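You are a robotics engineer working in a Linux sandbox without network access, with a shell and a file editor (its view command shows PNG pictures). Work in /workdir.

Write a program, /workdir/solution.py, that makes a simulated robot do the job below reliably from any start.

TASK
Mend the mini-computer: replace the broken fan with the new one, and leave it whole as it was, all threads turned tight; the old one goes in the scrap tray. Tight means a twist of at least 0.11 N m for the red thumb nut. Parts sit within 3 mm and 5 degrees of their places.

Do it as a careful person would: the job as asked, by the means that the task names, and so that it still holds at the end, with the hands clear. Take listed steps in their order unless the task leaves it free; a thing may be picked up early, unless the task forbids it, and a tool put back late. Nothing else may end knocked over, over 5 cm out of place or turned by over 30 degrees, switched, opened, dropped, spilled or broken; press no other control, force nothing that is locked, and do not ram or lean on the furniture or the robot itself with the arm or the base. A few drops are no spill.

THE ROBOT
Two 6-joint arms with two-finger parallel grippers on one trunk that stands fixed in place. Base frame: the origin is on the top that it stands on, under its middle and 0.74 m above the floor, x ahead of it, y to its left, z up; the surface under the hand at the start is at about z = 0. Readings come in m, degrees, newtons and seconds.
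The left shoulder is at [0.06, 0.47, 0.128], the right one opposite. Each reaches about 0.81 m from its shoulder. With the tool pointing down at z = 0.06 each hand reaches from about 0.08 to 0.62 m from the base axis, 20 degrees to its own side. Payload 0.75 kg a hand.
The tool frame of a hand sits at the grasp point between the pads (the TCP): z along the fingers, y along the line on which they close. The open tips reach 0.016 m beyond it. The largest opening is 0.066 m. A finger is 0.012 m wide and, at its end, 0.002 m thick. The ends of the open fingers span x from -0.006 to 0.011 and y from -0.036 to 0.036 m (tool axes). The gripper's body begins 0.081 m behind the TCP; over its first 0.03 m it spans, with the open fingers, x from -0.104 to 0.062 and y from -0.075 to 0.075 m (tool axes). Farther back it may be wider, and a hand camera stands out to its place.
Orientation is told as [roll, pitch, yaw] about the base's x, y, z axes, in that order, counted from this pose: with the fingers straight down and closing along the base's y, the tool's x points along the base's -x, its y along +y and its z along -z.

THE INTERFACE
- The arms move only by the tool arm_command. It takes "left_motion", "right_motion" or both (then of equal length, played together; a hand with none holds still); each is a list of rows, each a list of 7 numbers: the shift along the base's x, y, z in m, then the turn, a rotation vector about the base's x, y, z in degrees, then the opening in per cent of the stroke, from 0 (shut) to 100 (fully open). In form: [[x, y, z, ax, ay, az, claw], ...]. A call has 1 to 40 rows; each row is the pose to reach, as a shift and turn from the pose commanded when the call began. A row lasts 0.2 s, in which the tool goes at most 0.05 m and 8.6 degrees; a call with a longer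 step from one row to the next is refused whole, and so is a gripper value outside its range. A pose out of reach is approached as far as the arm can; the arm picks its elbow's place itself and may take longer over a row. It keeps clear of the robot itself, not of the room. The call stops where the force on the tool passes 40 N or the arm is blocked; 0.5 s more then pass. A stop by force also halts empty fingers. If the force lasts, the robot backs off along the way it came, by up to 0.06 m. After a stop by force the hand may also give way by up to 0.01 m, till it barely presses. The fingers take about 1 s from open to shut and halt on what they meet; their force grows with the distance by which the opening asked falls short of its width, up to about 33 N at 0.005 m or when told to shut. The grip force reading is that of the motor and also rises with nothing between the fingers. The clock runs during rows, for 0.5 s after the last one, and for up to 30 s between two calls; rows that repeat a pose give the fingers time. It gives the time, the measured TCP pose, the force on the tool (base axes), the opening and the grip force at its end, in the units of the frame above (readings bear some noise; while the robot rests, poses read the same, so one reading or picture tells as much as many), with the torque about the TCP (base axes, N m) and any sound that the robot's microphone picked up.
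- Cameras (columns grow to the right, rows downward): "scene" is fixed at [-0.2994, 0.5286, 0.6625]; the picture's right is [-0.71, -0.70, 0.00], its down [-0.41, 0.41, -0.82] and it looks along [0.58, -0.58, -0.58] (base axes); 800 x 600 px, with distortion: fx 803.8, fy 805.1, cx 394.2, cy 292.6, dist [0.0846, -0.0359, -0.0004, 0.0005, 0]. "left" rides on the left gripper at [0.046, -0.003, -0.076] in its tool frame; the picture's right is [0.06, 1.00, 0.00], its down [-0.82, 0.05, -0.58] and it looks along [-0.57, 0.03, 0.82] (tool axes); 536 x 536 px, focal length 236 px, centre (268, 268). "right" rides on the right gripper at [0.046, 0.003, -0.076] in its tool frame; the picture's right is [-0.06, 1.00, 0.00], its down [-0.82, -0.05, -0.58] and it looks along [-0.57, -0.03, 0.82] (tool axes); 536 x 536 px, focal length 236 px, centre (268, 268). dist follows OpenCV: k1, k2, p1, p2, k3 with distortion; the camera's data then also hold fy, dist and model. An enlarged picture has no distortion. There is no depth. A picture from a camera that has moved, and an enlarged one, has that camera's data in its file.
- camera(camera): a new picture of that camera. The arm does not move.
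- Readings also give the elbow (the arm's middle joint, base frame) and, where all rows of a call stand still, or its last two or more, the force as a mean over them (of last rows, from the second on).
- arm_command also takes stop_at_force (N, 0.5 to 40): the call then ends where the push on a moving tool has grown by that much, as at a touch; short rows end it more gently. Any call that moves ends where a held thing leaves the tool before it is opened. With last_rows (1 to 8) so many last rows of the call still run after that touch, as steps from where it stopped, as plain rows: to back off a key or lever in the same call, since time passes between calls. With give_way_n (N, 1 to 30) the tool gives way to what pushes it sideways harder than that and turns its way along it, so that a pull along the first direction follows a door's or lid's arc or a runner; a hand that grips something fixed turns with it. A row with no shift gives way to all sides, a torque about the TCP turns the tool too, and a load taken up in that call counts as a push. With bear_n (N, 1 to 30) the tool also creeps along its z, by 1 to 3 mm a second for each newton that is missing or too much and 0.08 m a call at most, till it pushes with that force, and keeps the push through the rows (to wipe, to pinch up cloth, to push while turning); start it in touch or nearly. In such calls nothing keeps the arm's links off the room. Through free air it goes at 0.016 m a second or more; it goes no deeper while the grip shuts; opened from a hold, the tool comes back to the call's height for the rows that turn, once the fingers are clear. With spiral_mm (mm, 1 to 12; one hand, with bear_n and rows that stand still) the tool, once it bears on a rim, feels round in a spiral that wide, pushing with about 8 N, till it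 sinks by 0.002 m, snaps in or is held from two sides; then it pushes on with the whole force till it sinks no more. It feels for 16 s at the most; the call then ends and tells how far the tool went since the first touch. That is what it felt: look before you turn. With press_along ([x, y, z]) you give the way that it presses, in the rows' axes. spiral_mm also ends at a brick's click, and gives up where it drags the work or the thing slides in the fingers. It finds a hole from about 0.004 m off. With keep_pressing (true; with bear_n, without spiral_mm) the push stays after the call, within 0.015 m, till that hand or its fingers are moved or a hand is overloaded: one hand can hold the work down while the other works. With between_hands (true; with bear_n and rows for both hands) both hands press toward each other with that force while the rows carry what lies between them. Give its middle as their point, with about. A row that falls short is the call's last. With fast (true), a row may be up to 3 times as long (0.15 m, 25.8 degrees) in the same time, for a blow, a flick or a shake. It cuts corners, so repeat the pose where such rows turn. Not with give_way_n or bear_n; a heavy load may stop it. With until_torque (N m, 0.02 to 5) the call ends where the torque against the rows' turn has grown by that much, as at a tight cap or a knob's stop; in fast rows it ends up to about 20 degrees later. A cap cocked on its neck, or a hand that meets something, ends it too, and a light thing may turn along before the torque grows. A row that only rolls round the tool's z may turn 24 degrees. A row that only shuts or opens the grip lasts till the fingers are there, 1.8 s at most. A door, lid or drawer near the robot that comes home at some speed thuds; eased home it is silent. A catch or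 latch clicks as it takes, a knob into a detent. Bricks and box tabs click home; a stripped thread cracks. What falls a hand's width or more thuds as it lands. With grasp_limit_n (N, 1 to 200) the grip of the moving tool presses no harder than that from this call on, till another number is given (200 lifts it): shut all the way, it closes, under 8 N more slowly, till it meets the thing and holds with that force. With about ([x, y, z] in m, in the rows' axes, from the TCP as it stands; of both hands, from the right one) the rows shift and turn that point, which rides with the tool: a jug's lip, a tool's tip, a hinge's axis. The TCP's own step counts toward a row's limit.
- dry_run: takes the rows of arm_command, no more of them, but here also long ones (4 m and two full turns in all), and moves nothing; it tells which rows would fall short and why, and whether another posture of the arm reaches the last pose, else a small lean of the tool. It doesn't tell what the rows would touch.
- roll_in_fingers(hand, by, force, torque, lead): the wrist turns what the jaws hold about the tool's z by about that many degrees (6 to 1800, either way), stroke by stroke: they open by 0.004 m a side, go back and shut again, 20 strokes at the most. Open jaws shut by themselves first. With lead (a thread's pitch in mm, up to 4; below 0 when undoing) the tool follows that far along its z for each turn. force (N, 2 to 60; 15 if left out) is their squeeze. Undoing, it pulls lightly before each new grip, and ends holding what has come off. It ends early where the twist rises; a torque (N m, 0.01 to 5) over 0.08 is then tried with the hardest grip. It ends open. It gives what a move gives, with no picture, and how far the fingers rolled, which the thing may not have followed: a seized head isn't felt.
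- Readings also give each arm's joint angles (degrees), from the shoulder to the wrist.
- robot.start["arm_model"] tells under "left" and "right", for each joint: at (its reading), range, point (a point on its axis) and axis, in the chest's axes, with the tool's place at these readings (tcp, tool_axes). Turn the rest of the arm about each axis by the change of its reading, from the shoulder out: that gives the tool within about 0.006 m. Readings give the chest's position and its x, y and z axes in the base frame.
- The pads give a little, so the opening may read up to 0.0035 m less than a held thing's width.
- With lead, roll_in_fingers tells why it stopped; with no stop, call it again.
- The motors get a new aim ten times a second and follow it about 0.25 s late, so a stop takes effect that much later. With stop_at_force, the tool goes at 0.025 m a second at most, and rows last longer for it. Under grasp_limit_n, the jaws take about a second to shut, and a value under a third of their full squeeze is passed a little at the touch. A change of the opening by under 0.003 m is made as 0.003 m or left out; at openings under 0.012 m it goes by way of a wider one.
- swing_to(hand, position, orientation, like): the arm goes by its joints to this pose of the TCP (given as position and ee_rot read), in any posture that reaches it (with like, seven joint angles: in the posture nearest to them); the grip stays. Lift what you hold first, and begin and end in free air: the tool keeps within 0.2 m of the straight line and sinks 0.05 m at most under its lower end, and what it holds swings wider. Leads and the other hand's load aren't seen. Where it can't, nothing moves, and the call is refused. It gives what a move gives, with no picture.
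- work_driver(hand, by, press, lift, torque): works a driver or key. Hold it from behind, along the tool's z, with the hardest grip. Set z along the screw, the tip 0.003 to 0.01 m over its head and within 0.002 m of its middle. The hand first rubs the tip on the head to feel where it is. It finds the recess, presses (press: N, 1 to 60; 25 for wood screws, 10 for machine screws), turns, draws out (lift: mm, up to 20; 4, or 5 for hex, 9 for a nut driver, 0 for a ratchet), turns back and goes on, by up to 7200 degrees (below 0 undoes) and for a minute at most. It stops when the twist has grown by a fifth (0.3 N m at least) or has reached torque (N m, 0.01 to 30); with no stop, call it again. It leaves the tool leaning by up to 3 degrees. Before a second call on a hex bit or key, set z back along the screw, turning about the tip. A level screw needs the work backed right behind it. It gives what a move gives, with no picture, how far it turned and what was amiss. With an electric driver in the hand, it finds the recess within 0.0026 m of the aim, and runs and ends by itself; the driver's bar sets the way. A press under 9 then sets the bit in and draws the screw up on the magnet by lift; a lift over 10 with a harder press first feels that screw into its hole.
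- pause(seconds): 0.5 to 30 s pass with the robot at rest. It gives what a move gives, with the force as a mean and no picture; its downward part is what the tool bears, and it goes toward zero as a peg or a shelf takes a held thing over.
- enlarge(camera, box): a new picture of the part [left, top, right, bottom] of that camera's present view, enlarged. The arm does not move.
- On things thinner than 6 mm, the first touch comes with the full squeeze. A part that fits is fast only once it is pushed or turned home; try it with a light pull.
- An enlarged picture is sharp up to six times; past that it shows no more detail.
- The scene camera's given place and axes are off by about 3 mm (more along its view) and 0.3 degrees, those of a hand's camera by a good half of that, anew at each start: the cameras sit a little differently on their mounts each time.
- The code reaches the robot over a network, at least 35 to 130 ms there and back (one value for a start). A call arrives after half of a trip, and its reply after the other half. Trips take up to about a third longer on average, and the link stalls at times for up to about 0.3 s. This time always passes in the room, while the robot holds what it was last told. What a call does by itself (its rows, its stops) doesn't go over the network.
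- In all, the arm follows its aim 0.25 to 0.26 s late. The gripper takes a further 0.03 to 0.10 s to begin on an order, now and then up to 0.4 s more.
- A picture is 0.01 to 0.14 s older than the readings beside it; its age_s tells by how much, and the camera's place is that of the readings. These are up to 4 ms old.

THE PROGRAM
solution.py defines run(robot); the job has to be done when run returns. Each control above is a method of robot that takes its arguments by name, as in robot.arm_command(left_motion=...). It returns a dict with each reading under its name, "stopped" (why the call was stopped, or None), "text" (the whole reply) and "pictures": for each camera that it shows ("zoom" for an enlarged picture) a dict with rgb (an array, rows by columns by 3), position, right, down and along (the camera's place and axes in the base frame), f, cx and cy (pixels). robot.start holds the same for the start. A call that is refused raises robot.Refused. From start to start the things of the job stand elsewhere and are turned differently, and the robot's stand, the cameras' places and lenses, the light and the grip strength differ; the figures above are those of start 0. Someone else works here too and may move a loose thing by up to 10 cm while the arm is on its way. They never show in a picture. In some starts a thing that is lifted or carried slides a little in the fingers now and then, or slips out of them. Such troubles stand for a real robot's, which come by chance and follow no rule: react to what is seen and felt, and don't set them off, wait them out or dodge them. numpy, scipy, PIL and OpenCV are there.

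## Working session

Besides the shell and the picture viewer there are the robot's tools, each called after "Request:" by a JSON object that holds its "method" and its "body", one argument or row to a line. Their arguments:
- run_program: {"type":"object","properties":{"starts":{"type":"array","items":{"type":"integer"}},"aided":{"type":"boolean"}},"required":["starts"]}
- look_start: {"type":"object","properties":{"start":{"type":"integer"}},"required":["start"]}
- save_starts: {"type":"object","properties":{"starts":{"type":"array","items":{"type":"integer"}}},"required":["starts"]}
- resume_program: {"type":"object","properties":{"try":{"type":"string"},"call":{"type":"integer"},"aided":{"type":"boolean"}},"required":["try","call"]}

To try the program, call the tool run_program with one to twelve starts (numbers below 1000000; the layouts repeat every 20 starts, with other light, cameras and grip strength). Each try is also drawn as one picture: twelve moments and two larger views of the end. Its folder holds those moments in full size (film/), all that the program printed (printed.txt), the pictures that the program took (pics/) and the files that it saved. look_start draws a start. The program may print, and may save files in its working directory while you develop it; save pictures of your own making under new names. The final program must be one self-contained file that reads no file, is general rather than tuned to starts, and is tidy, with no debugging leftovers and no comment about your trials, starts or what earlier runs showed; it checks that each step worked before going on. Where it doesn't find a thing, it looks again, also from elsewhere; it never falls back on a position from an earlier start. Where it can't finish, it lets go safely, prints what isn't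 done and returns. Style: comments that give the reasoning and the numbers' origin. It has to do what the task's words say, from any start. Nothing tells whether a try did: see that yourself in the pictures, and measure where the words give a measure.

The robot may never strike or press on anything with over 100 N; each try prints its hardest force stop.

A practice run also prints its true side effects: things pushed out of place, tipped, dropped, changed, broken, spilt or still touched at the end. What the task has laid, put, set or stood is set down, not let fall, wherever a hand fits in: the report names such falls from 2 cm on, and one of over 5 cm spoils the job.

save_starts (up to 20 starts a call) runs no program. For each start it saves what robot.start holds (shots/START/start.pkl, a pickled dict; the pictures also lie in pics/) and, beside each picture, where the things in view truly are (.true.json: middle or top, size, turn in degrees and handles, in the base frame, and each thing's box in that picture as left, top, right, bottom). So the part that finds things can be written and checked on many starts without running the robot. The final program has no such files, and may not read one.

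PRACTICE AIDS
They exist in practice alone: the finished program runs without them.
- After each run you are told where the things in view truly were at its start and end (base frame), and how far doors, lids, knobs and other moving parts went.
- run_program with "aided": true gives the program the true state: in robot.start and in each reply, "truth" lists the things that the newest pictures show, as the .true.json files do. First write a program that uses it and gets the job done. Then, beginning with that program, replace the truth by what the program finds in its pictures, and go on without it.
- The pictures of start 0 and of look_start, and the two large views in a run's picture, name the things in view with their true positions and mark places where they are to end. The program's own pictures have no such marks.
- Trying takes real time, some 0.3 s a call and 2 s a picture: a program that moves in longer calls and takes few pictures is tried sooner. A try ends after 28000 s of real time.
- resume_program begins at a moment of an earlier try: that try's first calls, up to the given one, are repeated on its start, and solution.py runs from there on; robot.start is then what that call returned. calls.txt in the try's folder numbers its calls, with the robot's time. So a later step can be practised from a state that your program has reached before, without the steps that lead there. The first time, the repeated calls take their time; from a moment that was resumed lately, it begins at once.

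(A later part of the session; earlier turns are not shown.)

```bash
cd /workdir; cat src/55_look.py src/60_handling.py
```

```text
# ---------------------------------------------------------------- finding the things

def bare_cells(view):
    """The cells that show as bare bench: the largest patch of the picture without any edge, and
    other large ones of its colour. What is seen at under 23 degrees is left out."""
    light = np.log(cv2.GaussianBlur(view.smooth, (0, 0), 1.2))
    steep = np.hypot(*(cv2.Sobel(light.mean(-1), -1, *d) / 8 for d in ((1, 0), (0, 1))))
    even = cv2.erode(np.uint8((steep < 0.016) & (view.hidden == 0)), np.ones((3, 3)))
    k, seen = view.index(view.project(CELLS))
    seen &= norm(CELLS - view.pose[:3, 3], axis=-1) < 2.6 * view.pose[2, 3]
    patch = cv2.connectedComponents(even, connectivity=4)[1].ravel()[k] * seen
    size = np.r_[0, np.bincount(patch.ravel())[1:]]
    colour = light.reshape(-1, 3)[k]
    off = colour - np.median(colour[patch == size.argmax()], axis=0)
    as_light = abs(np.bincount(patch.ravel(), off.mean(-1).ravel())) < 0.2 * size
    return (as_light & (size > 200))[patch] & (np.ptp(off, axis=-1) < 0.12)


def box_round(view, point, radius):
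    """The square of a picture that shows all within radius of a point."""
    half = min(radius / view.pixel_size(point), view.size[0] / 2)
    middle = np.clip(view.project(point), half, view.size - half)
    return [int(v) for v in (*(middle - half), *(middle + half))]


class Sight(Bench):
    """Finds the things, and keeps their poses up to date."""

    def landmark(self, thing):
        """The thing whose fit tells best where this one is."""
        if self.case in (thing, thing.on):
            return self.lid if self.lid.on else self.case
        return thing

    def without_twin(self, view, thing):
        """The view with what could be taken for a thing hidden: the other nut, or the lid for the case."""
        for nut in self.nuts:
            if thing in self.nuts and nut is not thing and not nut.lost:
                view.hide(apply(nut.pose, nut.shape.body * [1.3, 1.3, 1]))
        if thing is self.case and not self.lid.lost and self.lid.pose[2, 3] == 0:
            view.hide(apply(self.lid.pose, self.lid.shape.body * [1.1, 1.1, 1]))
        return view

    def chart(self, *views):
        """Add these views to the map, and give the cells that they show bare. Gaps under 35 mm
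        wide are the shadows and rims of known things."""
        bare = np.any([bare_cells(view) for view in views], axis=0)
        self.ever_bare |= bare
        unknown = np.uint8(~self.ever_bare & (self.ground(CELLS, 0.03) == 0))
        self.strange = depth_in(cv2.morphologyEx(unknown, cv2.MORPH_OPEN, np.ones((7, 7))) > 0)
        return bare

    def without_clutter(self, view, thing):
        """The view with all hidden that is far from bare bench, for the leaflet has pictures of the parts."""
        view = copy.copy(view)
        view.blurred = {}
        view.hidden = view.hidden | (at_cells(self.strange, view.bench_points()) > thing.shape.radius + 0.015)
        return self.without_twin(view, thing)

    def survey(self):
        """With both hands out of the way, map the bare bench and find what is lost."""
        for arm in self.arms:
            self.go_home(arm)
        scene = View(self.link.call("camera", camera="scene")["pictures"]["scene"])
        for arm in self.arms:
            arm.hide_in(scene)
        bare = self.chart(scene, *(arm.view() for arm in self.arms))
        self.bare = cv2.morphologyEx(np.uint8(bare), cv2.MORPH_CLOSE, np.ones((3, 3))) > 0
        for thing in self.things:
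            if thing.lost:
                thing.searches += 1
                if not (isinstance(thing, Part) and thing.was_seen and self.hunt(thing)):
                    self.find(thing, scene)
                    if thing in self.nuts:
                        # From afar, a nut looks the same on either end.
                        self.hunt(thing)
                self.chart(scene)

    def find(self, thing, scene):
        """Search all the work area for a thing that lies level: in the scene picture, then from
        the hands at several places. The scene picture, which may mislead, is left out every other time."""
        mark = self.landmark(thing)
        shape = {self.new_fan: FAR_NEW_FAN_SHAPE, self.old_fan: FAR_OLD_FAN_SHAPE, self.duct: DUCT_SHAPE,
                 **dict.fromkeys(self.nuts, FALLEN_NUT_SHAPES[0])}.get(mark, mark.shape)
        if mark is self.lid and all(nut.on for nut in self.nuts):
            shape = SHUT_SHAPE
        height = mark.pose[2, 3] if mark.on else 0
        # Once the case is known, its two diagonals mustn't be mixed up.
        turn = 12 if self.case in (mark, mark.on) and not all(nut.on for nut in self.nuts) else 90
        places = [None] * (thing.searches % 2) + [(0.25, 0.2), (0.38, 0.25), (0.2, 0.05), (0.36, 0.05),
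                                                  (0.2, -0.1), (0.36, -0.12), (0.25, 0.38)]
        for place in places:
            guess = flat(*(place or (0.28, 0.06)), height, yaw_of(mark.pose))
            view, doubt = scene, [0.12, 0.12, 3 * MM, 0.4, 0.4, turn]
            if place:
                arm = self.nearest_arm(guess)
                self.clear_for(arm)
                arm.set_fingers(STROKE)
                self.travel(arm, flat(*place, CRUISE, 0) @ FINGERS_DOWN)
                view, doubt = arm.view(), arm.doubt(guess, 0.06, turn)
                self.chart(view)
            fit = locate(self.without_clutter(view, thing), shape, guess, doubt)
            if fit.match > 0.9 * shape.sure and fit.shown > 0.6:
                mark.seen_at(levelled(fit.pose, height))
                return
        raise Missing(thing, "is nowhere to be seen")

    def hunt(self, part):
        """Search for a part in any pose round where it fell or was last seen: from above, then
        from all sides. Gives whether it was found."""
        arm, (x, y) = self.nearest_arm(part.pose), part.pose[:2, 3]
        arm = self.arms[0] if self.arms[0].reaches(part.pose) else arm
        point, radius = np.array([x, y, 0.03]), 0.1 if part.searches % 3 else 0.16
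        self.clear_for(arm)
        arm.set_fingers(STROKE)
        # The camera looks under the gripper's body, so from the side that body is toward the part.
        above, aside = ([flat(x, y, 0.16, yaw + 50 * part.searches) @ FINGERS_DOWN @ pose((off, 0, 0))
                         for yaw in (0, 180, 90, 270)] for off in (0, 0.12))
        poses = [[arm.within(T, REACH - 0.035) for T in group] for group in (above, aside)]
        above, aside = ([T for T in group if self.awkwardness(arm, T, part) < 4] for group in poses)
        # From above, a nut looks the same on either end.
        above = above if part.shape.period or not aside else []
        # The views are kept in the case's frame, since the arm's sideways error differs between them.
        views, guesses, scores = [], [(part.shapes[1], part.seat)], [0]
        for T in above[:1] + aside + above[1:2]:
            self.travel(arm, T)
            view = arm.view()
            self.level(arm, view)
            self.chart(view)
            view = self.without_clutter(arm.view(box_round(view, point, radius + part.shape.radius / 2)), part)
            view.pose = inv(self.case.pose) @ view.pose
            views.append(view)
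            for shape in part.shapes[1:]:
                fit = locate_askew(view, shape, apply(inv(self.case.pose), point), radius)
                if fit.match > shape.least and -0.015 < apply(fit.pose, shape.body)[:, 2].min() < 0.065:
                    guesses.append((shape, fit.pose))
            scores, found = max((support(views, *guess) for guess in guesses), key=lambda pair: pair[0].sum())
            if len(views) > 1 and scores[1] > 1.1:
                break
        if np.mean(scores[:2]) < 0.9:
            return False
        self.note(part, max((self.case.pose @ found @ spun(yaw) for yaw in range(0, 360, part.shape.period or 360)),
                            key=lambda T: np.sum((T * part.pose)[:3, :3])))
        return True

    def nearest_seat(self, part, T):
        """The place on its thread that is nearest to a part at T, in the case's frame."""
        return raised(part.seat, np.clip(T[2, 3] - part.seat[2, 3], -part.thread, 0))

    def misfit(self, part, T):
        """How far a part at T is from its seat, in shares of the 3 mm and 5 degrees allowed."""
        miss = gap(self.case.pose @ self.nearest_seat(part, T), T)
        yaw = wrap(miss[5], part.shape.period) if part.shape.period else 0
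        return max(norm(miss[:2]) / (3 * MM), abs(miss[2]) / (3 * MM), tilt_of(T) / 5, abs(yaw) / 5)

    def note(self, part, T):
        """Take a part to lie at T: in its seat, scrapped, flat on the bench, or askew."""
        in_tray = inv(self.tray.pose) @ T
        if self.misfit(part, T) < 1:
            part.lay(self.nearest_seat(part, T), self.case)
        elif part is self.old_fan and (abs(apply(in_tray, part.shape.body)) < TRAY_SPACE).all():
            part.lay(in_tray, self.tray)
        elif tilt_of(T) < 7 and abs(T[2, 3]) < 8 * MM and not self.ground(T[:3, 3], 0, part):
            part.lay(levelled(T, 0))
        else:
            part.lay(T, askew=True)

    def level(self, arm, view):
        """Correct the arm's error by the case or the tray, if one of them is well in view."""
        for large in (self.landmark(self.case), self.tray):
            fit = locate(view, large.shape, large.pose, arm.doubt(large.pose, 8 * MM, 3))
            if fit.match > large.shape.least and fit.shown > 0.55:
                before = self.case.pose
                large.seen_at(arm.level_by(view, fit, large.pose[2, 3]))
                # What lies askew was measured from the case, and is seen off by as much.
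                for thing in self.things:
                    if thing.askew:
                        thing.local = self.case.pose @ inv(before) @ thing.local
                break

    def give_up_on(self, arm, thing):
        """A thing doesn't show in its place. Either it has left the case, or the case has moved."""
        if thing.on is self.case and thing is not self.landmark(self.case):
            before = self.case.pose
            self.look(arm, self.case, 4 * MM)
            if apart(before, self.case.pose) < 8 * MM:
                thing.lay(thing.pose, askew=True)
                thing.fast = False
        raise Missing(thing.on or thing)

    def look(self, arm, thing, shift=2 * MM, mark=None):
        """Correct a thing's pose, and the arm's error, by a picture from where the hand is."""
        mark = mark or self.landmark(thing)
        shape = mark.shape
        # A small thing's own fit is too poor in tilt, so a large one nearby has to give it.
        small = shape.radius < 0.05
        if mark.askew or small and mark not in self.nuts and arm.doubt(mark.pose, 0, 0)[3] > 1:
            self.level(arm, arm.view())
        view = self.without_twin(arm.view(CLOSE_UP if mark in self.nuts else None), mark)
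        if mark.askew:
            # A nut has only a few ways to rest, so its slant is known better than a picture tells it.
            slant = 1000 * shift if shape.period else 1.5
            fit = locate(view, shape, mark.pose, np.array([shift] * 3 + [slant, slant, 1000 * shift]))
            if fit.match < shape.sure:
                # Its pose came from several pictures, so another one has to fit this one clearly better.
                other = max((locate_askew(view, fallen, mark.pose[:3, 3], 0.03) for fallen in mark.shapes[1:]),
                            key=Fit.worth)
                fit = other if other.worth() > 1.25 * fit.worth() and other.match > shape.sure else fit
        else:
            steady = np.where(small, [1, 1, 1, 0.1, 0.1, 1], 1)
            fit = locate(view, shape, mark.pose, arm.doubt(mark.pose, shift, 2 + 300 * shift) * steady)
            if fit.match < shape.sure:
                # Someone may have moved it by up to 0.1 m.
                far = locate(view, shape, mark.pose, [0.04, 0.04, 4 * MM, 2.5, 2.5, 12] * steady)
                if far.shown > 0.3 and far.match > (shape.sure if far.shown > 0.55 else 0.93):
                    fit = far
        # Little shows of the case past the lid or from over a stud, and a fallen thing is partly in shade.
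        poor = 0.75 if mark.askew or arm.load in (self.lid, *self.nuts) else 1
        if fit.match < shape.least * poor or fit.shown < 0.06:
            self.give_up_on(arm, mark)
        if mark.askew:
            mark.lay(fit.pose, askew=True)
        else:
            mark.seen_at(arm.level_by(view, fit, mark.pose[2, 3], tilt=not small))
        return view

    def overlook(self, arm, T):
        """Take a hand, turned as in T, to where its camera sees the whole case, and look."""
        T = pose(self.case.pose[:3, 3] + 0.15 * UP - T[:3, 3]) @ T @ pose((-0.01, 0, 0))
        self.travel(arm, arm.within(T, REACH - 0.025))
        view = self.look(arm, self.case, 8 * MM)
        self.chart(view)
        return view

    def check_seat(self, part, view):
        """Make sure by this view that a part lies in its seat."""
        fit = locate(view, part.shape, part.pose, np.array([2 * MM, 2 * MM, 2 * MM, 2, 2, 3]))
        if fit.match < part.shape.least or self.misfit(part, fit.pose) > 1:
            part.lay(fit.pose, askew=True)
            part.fast = False
            raise Missing(part, "doesn't lie in its place")


# ---------------------------------------------------------------- taking and placing parts

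# How far to the side, in the tool's frame, the lid is held to look past it at the case.
PEEK = 0.05
# The parts go in from about 1.2 mm off. If two tries fail, the aim itself is off, and is varied by that much.
NUDGES = np.array([(0, 0, 0), (0, 0, 0), (1, 0, 0), (-1, 0, 0), (0, 1, 0), (0, -1, 0)]) * 1.2 * MM


class Handling(Sight):
    """Takes parts and sets them down."""

    def turned(self, part, T):
        """The poses in which a part may lie at T. The lid and the duct keep the way they face."""
        step = 360 if part in (self.lid, self.duct) else part.shape.period or 15
        return [T @ spun(yaw) for yaw in range(0, 360, step)]

    def lying_at(self, part, spot):
        """The ways to set a part down at a spot, the best first. So near the bench a hand can turn
        by only about 100 degrees. A part that is far from level may therefore have to be let go at
        a slant from which it tips on to its foot, or on to its side, to be taken again."""
        yaws = (0, 90, -90, 180) if part is self.lid else (0, 45, -45, 90, -90, 135, -135, 180)
        slants, goals = (20, 112) if part in self.nuts else (20, 45, 68) + (90,) * (part is not self.duct), []
        for slant in [0] + [slant for slant in slants if slant < tilt_of(part.pose) - 10]:
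            for spin in range(0, 360, 360 if not slant else 90 if part.shape.period else 45):
                T = part.grounded(pose(turn=(slant, 0, 0)) @ spun(spin))
                goals += [spot @ spun(yaw) @ T for yaw in yaws]
        return goals

    def fuss(self, part, goal):
        """The cost of the work that is left if a part is set down at goal."""
        turn = abs(wrap(yaw_of(goal) - yaw_of(self.case.pose))) * (part in (self.lid, self.duct))
        return tilt_of(goal) / 20 + turn / 180

    def easiest(self, arm, part, grasp, goals, limit=IMPOSSIBLE):
        """The least cost with which this grasp sets a part down at one of the goals, and that goal."""
        best = limit, goals[0]
        for goal in goals:
            cost, T = self.fuss(part, goal), goal @ grasp
            if part is self.lid and goal[2, 3] > 0.04 and not part.on:
                cost += (max(arm.stretch(raised(T, 0.025) @ pose((-PEEK, 0, 0))) - 0.58, 0) / 0.005) ** 2
            if part in self.nuts and goal[2, 3] > 0.04:
                # Only the grille tells the height at a corner of the lid, so the camera has to be on that side.
                cost += 8 * (1 - (inv(T) @ self.case.pose)[0, 3] / norm(part.seat[:2, 3]))
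            cost += self.awkwardness(arm, T, part, best[0] - cost)
            if cost < best[0]:
                best = cost, goal
        return best

    def best_grasp(self, arm, part, goals, square):
        """The least cost of taking a part to one of the goals, and the grasp for it."""
        best = IMPOSSIBLE, None
        for cost, grasp in part.grasps(square):
            if part.askew:
                cost += 3 * sum(norm(gap(T, part.pose @ grasp)[3:]) < 35 for T in part.failures)
            if cost < best[0]:
                cost += self.awkwardness(arm, part.pose @ grasp, part, best[0] - cost)
            if cost < best[0] and not part.on:
                cost += 4 * (not self.in_sight(arm, part.pose @ grasp, part))
            if cost < best[0]:
                limit = best[0] - cost
                rest = self.easiest(arm, part, grasp, goals, limit)[0]
                if rest < limit:
                    best = cost + rest, grasp
        return best

    def choose(self, part, goals_of, square):
        """The least cost of taking a part to a goal, and the arm for it. goals_of holds each arm's goals."""
        return min(((self.best_grasp(arm, part, goals, square)[0] + 0.5 * self.arms.index(arm), arm)
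                    for arm, goals in goals_of.items()), key=lambda pair: pair[0], default=(np.inf, None))

    def approach(self, arm, part, grasp_for):
        """Bring the open fingers over a part till it is seen where it was expected."""
        self.clear_for(arm)
        arm.set_fingers(part.opening)
        for _ in range(4):
            grasp = grasp_for()
            if grasp is None:
                break
            expected = part.pose @ grasp
            if part.on is self.case:
                self.overlook(arm, expected)
            else:
                self.travel(arm, drawn_back(expected, 0.05))
                self.look(arm, part, 8 * MM)
            change, expected = gap(expected, part.pose @ grasp), part.pose @ grasp
            if norm(change[:3]) < 0.025 and norm(change[3:]) < 12:
                arm.go(drawn_back(expected, 0.02))
                self.look(arm, part, 4 * MM, part if part in self.nuts else None)
                change = gap(expected, part.pose @ grasp)
                if norm(change[:3]) < 0.012 and norm(change[3:]) < 12:
                    return grasp
        raise Mishap(f"the {arm.side} hand can't get at the {part.name}")

    def shut_on(self, arm, part):
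        """The pads give, so the opening reads up to 3.5 mm less than the part's width. A fallen
        part may be caught at a wider place."""
        widest = part.holds[:, 0].max() if part.askew else part.width
        if not part.width - 4.5 * MM < arm.set_fingers(0) < widest + 2.5 * MM:
            arm.set_fingers(part.opening)
            raise Missing(part.on or part, "isn't between the fingers")

    def grip(self, arm, part, goals, square):
        grasp = self.approach(arm, part, lambda: self.best_grasp(arm, part, goals, square)[1])
        T = part.pose @ grasp
        arm.settle(drawn_back(T, 0.014), 2 * MM, height=3 * MM)
        if not part.askew:
            arm.settle(T, 2 * MM)
        elif arm.lower(T, 9 * MM, MM, -T[:3, 2]) > 4 * MM:
            raise Missing(part, "lies where the fingers don't fit")
        arm.relax()
        self.shut_on(arm, part)

    def lift(self, arm, part):
        """Lift a gripped part off, and make sure that the case stays behind."""
        arm.load, arm.grip = part, inv(arm.tool) @ part.pose
        arm.grip[1, 3] = 0
        start, was_on = arm.tool, part.on
        part.lay(part.pose, askew=part.askew)
        part.fast = False
        arm.go(raised(start, 0.008), step=3 * MM, free=False)
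        arm.go(raised(start, 0.02), step=0.01)
        view = arm.view()
        if was_on and part is not self.lid:
            mark = self.landmark(self.case)
            stayed, came = (locate(view, mark.shape, raised(mark.pose, dz), [3 * MM, 3 * MM, 3 * MM, 2, 2, 3])
                            for dz in (0, 0.012))
            fit = came if came.match > 1.15 * stayed.match else stayed
            rise = (fit.pose @ inv(mark.pose) @ part.pose - part.pose)[2, 3]
            if rise > 0.011 and fit.match > mark.shape.sure:
                arm.go(start, step=3 * MM, free=False)
                part.lay(part.seat, self.case)
                self.let_go(arm)
                raise Mishap(f"the {part.name} didn't come off")

    def take(self, arm, part, goals, square):
        try:
            self.grip(arm, part, goals, square)
        except Mishap:
            part.failures = part.failures[-3:] + [arm.tool]
            raise
        part.failures = []
        self.lift(arm, part)

    def let_go(self, arm):
        """Ease the push, open the fingers and draw them back clear of the part. The aim stays a
        little low, for a joint whose sag is misjudged would lift the part again."""
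        arm.load = None
        arm.relax(sink=3 * MM)
        if arm.opening == 0:
            arm.set_fingers(arm.value("grip_width") + 16 * MM)
        arm.go(drawn_back(arm.tool, 0.03), step=0.01)

    def set_down(self, arm, goals):
        """Set the load down on the level ground at the easiest of the goals, and let go."""
        part = arm.load
        cost, goal = self.easiest(arm, part, inv(arm.grip), goals)
        if cost >= IMPOSSIBLE:
            # It sits otherwise in the fingers than was planned, so it goes down the way it hangs.
            goals = [goals[0] @ spun(yaw) @ part.grounded(arm.tool @ arm.grip) for yaw in range(0, 360, 30)]
            cost, goal = self.easiest(arm, part, inv(arm.grip), goals, 2 * IMPOSSIBLE)
            if cost >= 2 * IMPOSSIBLE:
                raise Mishap(f"the {part.name} can't be set down there")
        self.travel(arm, raised(goal, 0.02) @ inv(arm.grip))
        arm.view()
        T = goal @ inv(arm.grip)
        doubt = min(3 * arm.doubt(T, 0, 0)[2], 9 * MM)
        arm.go(raised(T, doubt + 4 * MM), step=0.01)
        if arm.lower(T, doubt + MM, doubt + 9 * MM) > 13 * MM:
            arm.go(raised(T, 0.03))
            self.bare &= norm(CELLS - goal[:3, 3], axis=-1) > part.shape.radius
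            raise Mishap(f"something lies where the {part.name} was to go")
        T = arm.tool @ arm.grip
        slanted = tilt_of(goal) > 1
        part.lay(T if slanted else levelled(T, goal[2, 3]), askew=slanted)
        self.let_go(arm)
        if not slanted:
            self.look(arm, part, 4 * MM)
        elif not self.hunt(part):
            raise Missing(part)

    def put_aside(self, part, takers=()):
        """Set a part on a free spot, if possible within reach of one of the takers."""
        self.survey()
        goals_of = {}
        for arm in self.arms:
            taker = arm if arm in takers or not takers or part.flipped else takers[0]
            for spot in (self.spot(part, arm, taker), self.spot(part, arm, arm)):
                if spot is not None:
                    goals_of.setdefault(arm, self.lying_at(part, spot))
        cost, arm = self.choose(part, goals_of, bool(part.on))
        if cost >= IMPOSSIBLE:
            raise Missing(part.on or part, "lies where no hand can take it")
        self.take(arm, part, goals_of[arm], bool(part.on))
        self.set_down(arm, goals_of[arm])

    def make_ready(self, part, goal, seated):
        """Move a part till one arm can take it straight to the goal, and give that arm. If it is
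        to be seated there, it has to lie flat and be taken squarely."""
        takers = [arm for arm in self.arms if arm.reaches(goal)] or [self.nearest_arm(goal)]
        for tries in range(5):
            if not (seated and part.askew):
                goals_of = {arm: self.turned(part, goal) for arm in (takers if seated else self.arms)}
                cost, arm = self.choose(part, goals_of, seated or bool(part.on))
                # The more often it couldn't be taken where it lies, the sooner it is moved first.
                if cost < (IMPOSSIBLE if tries else 5 - 2 * len(part.failures)):
                    return arm
            self.put_aside(part, takers)
        raise Mishap(f"the {part.name} can't be taken to its place")

    def shift_case(self, by):
        self.case.local = pose(by * [1, 1, 0]) @ self.case.local

    def slide_case(self, goal):
        """Slide the case by the boss on its lid; it is too heavy for a hand to lift."""
        goals = [goal @ self.lid.seat]
        cost, arm = self.choose(self.lid, {arm: goals for arm in self.arms}, False)
        if cost >= IMPOSSIBLE:
            raise Mishap("the case is out of reach")
        self.grip(arm, self.lid, goals, False)
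        held, lead = inv(self.case.pose) @ arm.tool, np.zeros(6)
        for _ in range(4):
            # The drag holds the soft arm back, so the aim leads by what is still missing.
            arm.go(moved(goal @ held, lead), step=5 * MM, free=False)
            short = gap(arm.tool, goal @ held) * [1, 1, 0, 0, 0, 1]
            lead += short
            if norm(short[:2]) < 3 * MM and abs(short[5]) < 3:
                break
        self.case.seen_at(levelled(arm.tool @ inv(held), 0))
        self.let_go(arm)
        self.look(arm, self.case, 4 * MM)

    def aim(self, arm, tool_at):
        """Measure where the load's seat is from close by. tool_at gives the tool's pose that puts
        the load some height over the seat."""
        part = arm.load
        if part is self.lid:
            # The lid hides the case. It is looked past from two places to one side, and what the
            # distance does to the result is reckoned back to no distance.
            seen = []
            for aside, shift in ((PEEK, 5 * MM), (PEEK / 2, 1.5 * MM)):
                self.travel(arm, tool_at(part.entry + 4 * MM) @ pose((-aside, 0, 0)))
                self.look(arm, self.case, shift)
                seen.append(self.case.pose[:3, 3])
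            self.shift_case(seen[1] - seen[0])
        elif part in self.nuts:
            # The lid has play on the studs, so the stud itself is sought, just above the held nut.
            self.look(arm, self.case, 4 * MM)
            arm.settle(tool_at(0.032), 2 * MM, height=2 * MM)
            stud, view = raised(self.case.pose @ part.seat, -THREAD), arm.view(CLOSE_UP)
            fit, sure = max(((locate(view, shape, stud, [MM, MM, 0.1 * MM, 0.1, 0.1, 0.1]), shape.sure)
                             for shape in STUD_SHAPES), key=lambda pair: pair[0].worth() / pair[1])
            if fit.shown > 0.4:
                if fit.match < 0.6 * sure:
                    raise Missing(self.case)
                self.shift_case(fit.pose[:3, 3] - stud[:3, 3])
        else:
            arm.settle(tool_at(part.entry + 6 * MM), 2 * MM, height=2 * MM)
            self.look(arm, self.case)
        if not arm.grip_seen:
            raise Mishap(f"the {part.name} sits badly in the fingers")

    def height_over_seat(self, arm):
        """How far the load is over its seat, by a picture that shows both. Depth is what one
        picture tells worst, so the grip as it was measured before counts half."""
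        before = arm.grip
        if arm.load is not self.lid:
            self.look(arm, self.case)
        return (inv(self.case.pose @ arm.load.seat) @ arm.tool @ (before + arm.grip) / 2)[2, 3]

    def enter(self, arm):
        """Lower the load into its seat in the case. Gives the tool's pose with the load seated."""
        part = arm.load
        goals = self.turned(part, self.case.pose @ part.seat)
        seat = inv(self.case.pose) @ self.easiest(arm, part, inv(arm.grip), goals)[1]

        def tool_at(height):
            return raised(self.case.pose @ seat, height) @ inv(arm.grip)

        if part is not self.lid:
            self.travel(arm, tool_at(0.032 if part in self.nuts else 0.04))
            self.look(arm, self.case, 6 * MM)
        for nudge in NUDGES:
            self.aim(arm, tool_at)
            self.shift_case(nudge)
            arm.go(tool_at(part.entry + 8 * MM), step=0.01)
            arm.settle(tool_at(part.entry + 2 * MM), 0.6 * MM, part.shape.radius, 1.5 * MM)
            arm.lower(tool_at(0), part.entry - MM, 5 * MM)
            self.shift_case(-nudge)
            if -3 * MM < self.height_over_seat(arm) < 0.6 * part.entry:
                return tool_at(0)
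            arm.go(tool_at(part.entry + 6 * MM), step=3 * MM, free=False)
        raise Mishap(f"the {part.name} doesn't go into its place")
```

```bash
cd /workdir; python3 dev/log.py 037_start379 795 830 | cut -c1-220; cat dev/fits.py
```

```text
795 t885 ew_on/turn_nut/shut_on/set_fingers l 1 (383.6 309.5 68.4 y60.0 t5.2) F [0, 1, 1] Tz 0.00 w15.8   
796 t887 screw_on/turn_nut/roll l 7 (384.3 311.4 68.0 y-99.5 t5.1) F [2, -1, 0] Tz 0.00 w15.8   
797 t888 screw_on/turn_back/set_fingers l 1 (383.9 311.2 67.5 y-99.9 t5.2) F [1, -1, 2] Tz -0.03 w29.7   
798 t890 screw_on/turn_back/roll l 7 (382.3 310.4 66.6 y59.0 t5.2) F [0, 0, 0] Tz -0.01 w29.7   
   799 fit#1452 screw_on/centre_on NUT (383.9 310.0 46.3 y81.9 t0.0) d [0.1, 0.2, -1.2, -0.0, 0.0, -0.0] m0.92 s1.00
800 t891 screw_on/centre_on/settle l 1 (383.9 308.9 77.1 y59.9 t5.3) F [0, 0, -3] Tz -0.03 w29.7   
801 t892 screw_on/centre_on/settle l 1 (384.1 310.3 69.5 y59.9 t5.0) F [-1, 0, 3] Tz -0.01 w29.7   
802 t893 ew_on/turn_nut/shut_on/set_fingers l 1 (383.9 310.0 68.3 y59.9 t5.0) F [-1, -1, 3] Tz 0.00 w16.8   
803 t895 screw_on/turn_nut/roll l 7 (383.9 310.0 68.0 y-99.6 t5.2) F [3, -2, 0] Tz 0.02 w16.8   
804 t896 screw_on/turn_back/set_fingers l 1 (383.8 311.0 67.6 y-99.8 t5.1) F [2, 0, 0] Tz 0.01 w29.7   
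805 t898 screw_on/turn_back/roll l 7 (382.9 312.5 66.4 y59.0 t5.2) F [-1, 0, 0] Tz -0.01 w29.7   
   806 fit#1462 screw_on/centre_on NUT (383.8 309.9 46.0 y81.9 t0.0) d [-0.1, -0.1, -1.2, 0.0, 0.0, -0.0] m0.89 s1.00
807 t899 screw_on/centre_on/settle l 1 (383.6 310.8 75.5 y60.2 t5.3) F [1, 0, -3] Tz -0.04 w29.7   
808 t900 screw_on/centre_on/settle l 1 (382.0 310.5 69.8 y59.9 t5.1) F [0, 0, 1] Tz 0.03 w29.7   
809 t901 screw_on/centre_on/settle l 1 (383.5 311.0 75.0 y60.2 t5.3) F [0, -1, -3] Tz 0.04 w29.7   
810 t902 screw_on/centre_on/settle l 1 (382.5 310.6 69.6 y60.0 t5.2) F [0, 1, 2] Tz 0.06 w29.7   
811 t903 screw_on/centre_on/settle l 1 (382.6 310.3 75.2 y59.9 t5.4) F [1, 0, -3] Tz 0.01 w29.7   
812 t903 screw_on/centre_on/settle l 1 (383.5 309.6 68.6 y60.2 t5.3) F [1, -1, 3] Tz 0.00 w29.7   
813 t904 ew_on/turn_nut/shut_on/set_fingers l 1 (383.4 309.7 67.5 y60.1 t5.3) F [-2, 0, 7] Tz 0.00 w15.8   
814 t906 screw_on/turn_nut/roll l 7 (384.1 311.0 67.4 y-99.4 t5.3) F [-3, 2, 1] Tz 0.04 w15.8   
815 t908 screw_on/turn_back/set_fingers l 1 (383.7 310.5 67.2 y-99.9 t5.2) F [-1, 1, 1] Tz -0.04 w29.7   
816 t910 screw_on/turn_back/roll l 7 (383.2 310.0 66.4 y59.2 t5.4) F [0, -1, 1] Tz -0.05 w29.7   
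   817 fit#1480 screw_on/centre_on NUT (383.5 309.9 45.8 y81.9 t0.0) d [-0.3, -0.0, -1.0, -0.0, 0.0, -0.0] m0.94 s1.00
818 t910 screw_on/centre_on/settle l 1 (384.3 309.7 76.6 y59.9 t5.3) F [0, 0, -3] Tz 0.00 w29.7   
819 t911 screw_on/centre_on/settle l 1 (382.9 310.8 69.6 y60.2 t5.2) F [0, -1, 3] Tz -0.03 w29.7   
820 t912 ew_on/turn_nut/shut_on/set_fingers l 1 (383.7 310.3 68.9 y60.2 t5.2) F [-2, 1, 3] Tz 0.02 w16.8   
821 t914 screw_on/turn_nut/roll l 7 (383.6 310.1 68.5 y-99.4 t5.3) F [-2, 0, 4] Tz 0.04 w16.8   
822 t916 screw_on/turn_back/set_fingers l 1 (382.5 310.6 66.1 y-100.0 t5.4) F [-4, 1, 0] Tz 0.04 w29.7   
823 t918 screw_on/turn_back/roll l 7 (382.6 311.6 65.6 y59.4 t5.5) F [-2, 0, 0] Tz 0.06 w29.7   
   824 fit#1490 screw_on/centre_on NUT (383.4 310.2 45.3 y81.9 t0.0) d [-0.1, 0.2, -1.2, 0.0, 0.0, 0.0] m0.85 s1.00
825 t919 screw_on/centre_on/settle l 1 (384.4 310.2 74.0 y59.8 t5.4) F [0, 0, -3] Tz 0.01 w29.7   
826 t920 screw_on/centre_on/settle l 1 (384.1 310.3 70.2 y60.0 t5.2) F [0, 0, 2] Tz -0.07 w29.7   
827 t921 ew_on/turn_nut/shut_on/set_fingers l 1 (383.4 310.3 68.9 y59.9 t5.1) F [-1, 1, 8] Tz -0.02 w15.8   
828 t926 screw_on/turn_nut/roll l 21 (383.3 310.6 68.7 y-19.7 t5.2) F [1, 0, 5] Tz -0.03 w15.8   
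829 t927 screw_on/turn_back/set_fingers l 1 (382.7 310.4 68.0 y-20.0 t5.2) F [0, 0, 3] Tz -0.04 w29.7   
830 t928 screw_on/turn_back/roll l 4 (381.9 310.0 66.6 y59.7 t5.2) F [-3, 1, 0] Tz -0.04 w29.7   
"""fits.py run cols size fit-indices...: draws fits"""
import sys;sys.path.insert(0,'/workdir/dev')
from log import *
def picfile(run,L,i):
    fs=sorted([f for f in glob.glob(f'/workdir/runs/{run}'+'/pics/*.png') if not f.split('/')[-1].startswith('000_')],key=lambda f:int(f.split('/')[-1].split('_')[0]))
    return fs[sum('pic' in x and x['kind']=='call' for x in L[:i])]
def getview(run,L,e):
    c=L[e['pic']];f=picfile(run,L,e['pic'])
    v=View(dict(c['pic'],rgb=cv2.imread(f)[:,:,::-1].copy()),e['cam']);v.hidden=cv2.imdecode(e['hidden'],0);return v,c['n']
if __name__=='__main__':
    run=sys.argv[1];L=load(run);ims=[];sz=int(sys.argv[3]);crop='-c' in sys.argv
    for i in [x for x in sys.argv[4:] if x[0]!='-']:
        e=L[int(i)];v,n=getview(run,L,e);E=G[e['shape']].edges
        k=2 if crop else 1
        im=draw(G,v,[(E,e['pose'])],k)
        if crop:
            uv=v.crossing(E,e['pose'])[1]*k;c=(uv.max(0)+uv.min(0))/2;h=int(max((uv.max(0)-uv.min(0)).max()*.65,80));im=cv2.getRectSubPix(im,(2*h,2*h),tuple(map(float,c)))
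        im=cv2.resize(im,(sz,int(sz*im.shape[0]/im.shape[1])),interpolation=cv2.INTER_AREA);cv2.putText(im,f"#{i} n{n} m{e['match']:.2f}",(4,14),0,.45,(0,255,255));ims.append(im)
    sheet(G,ims,int(sys.argv[2]))
```

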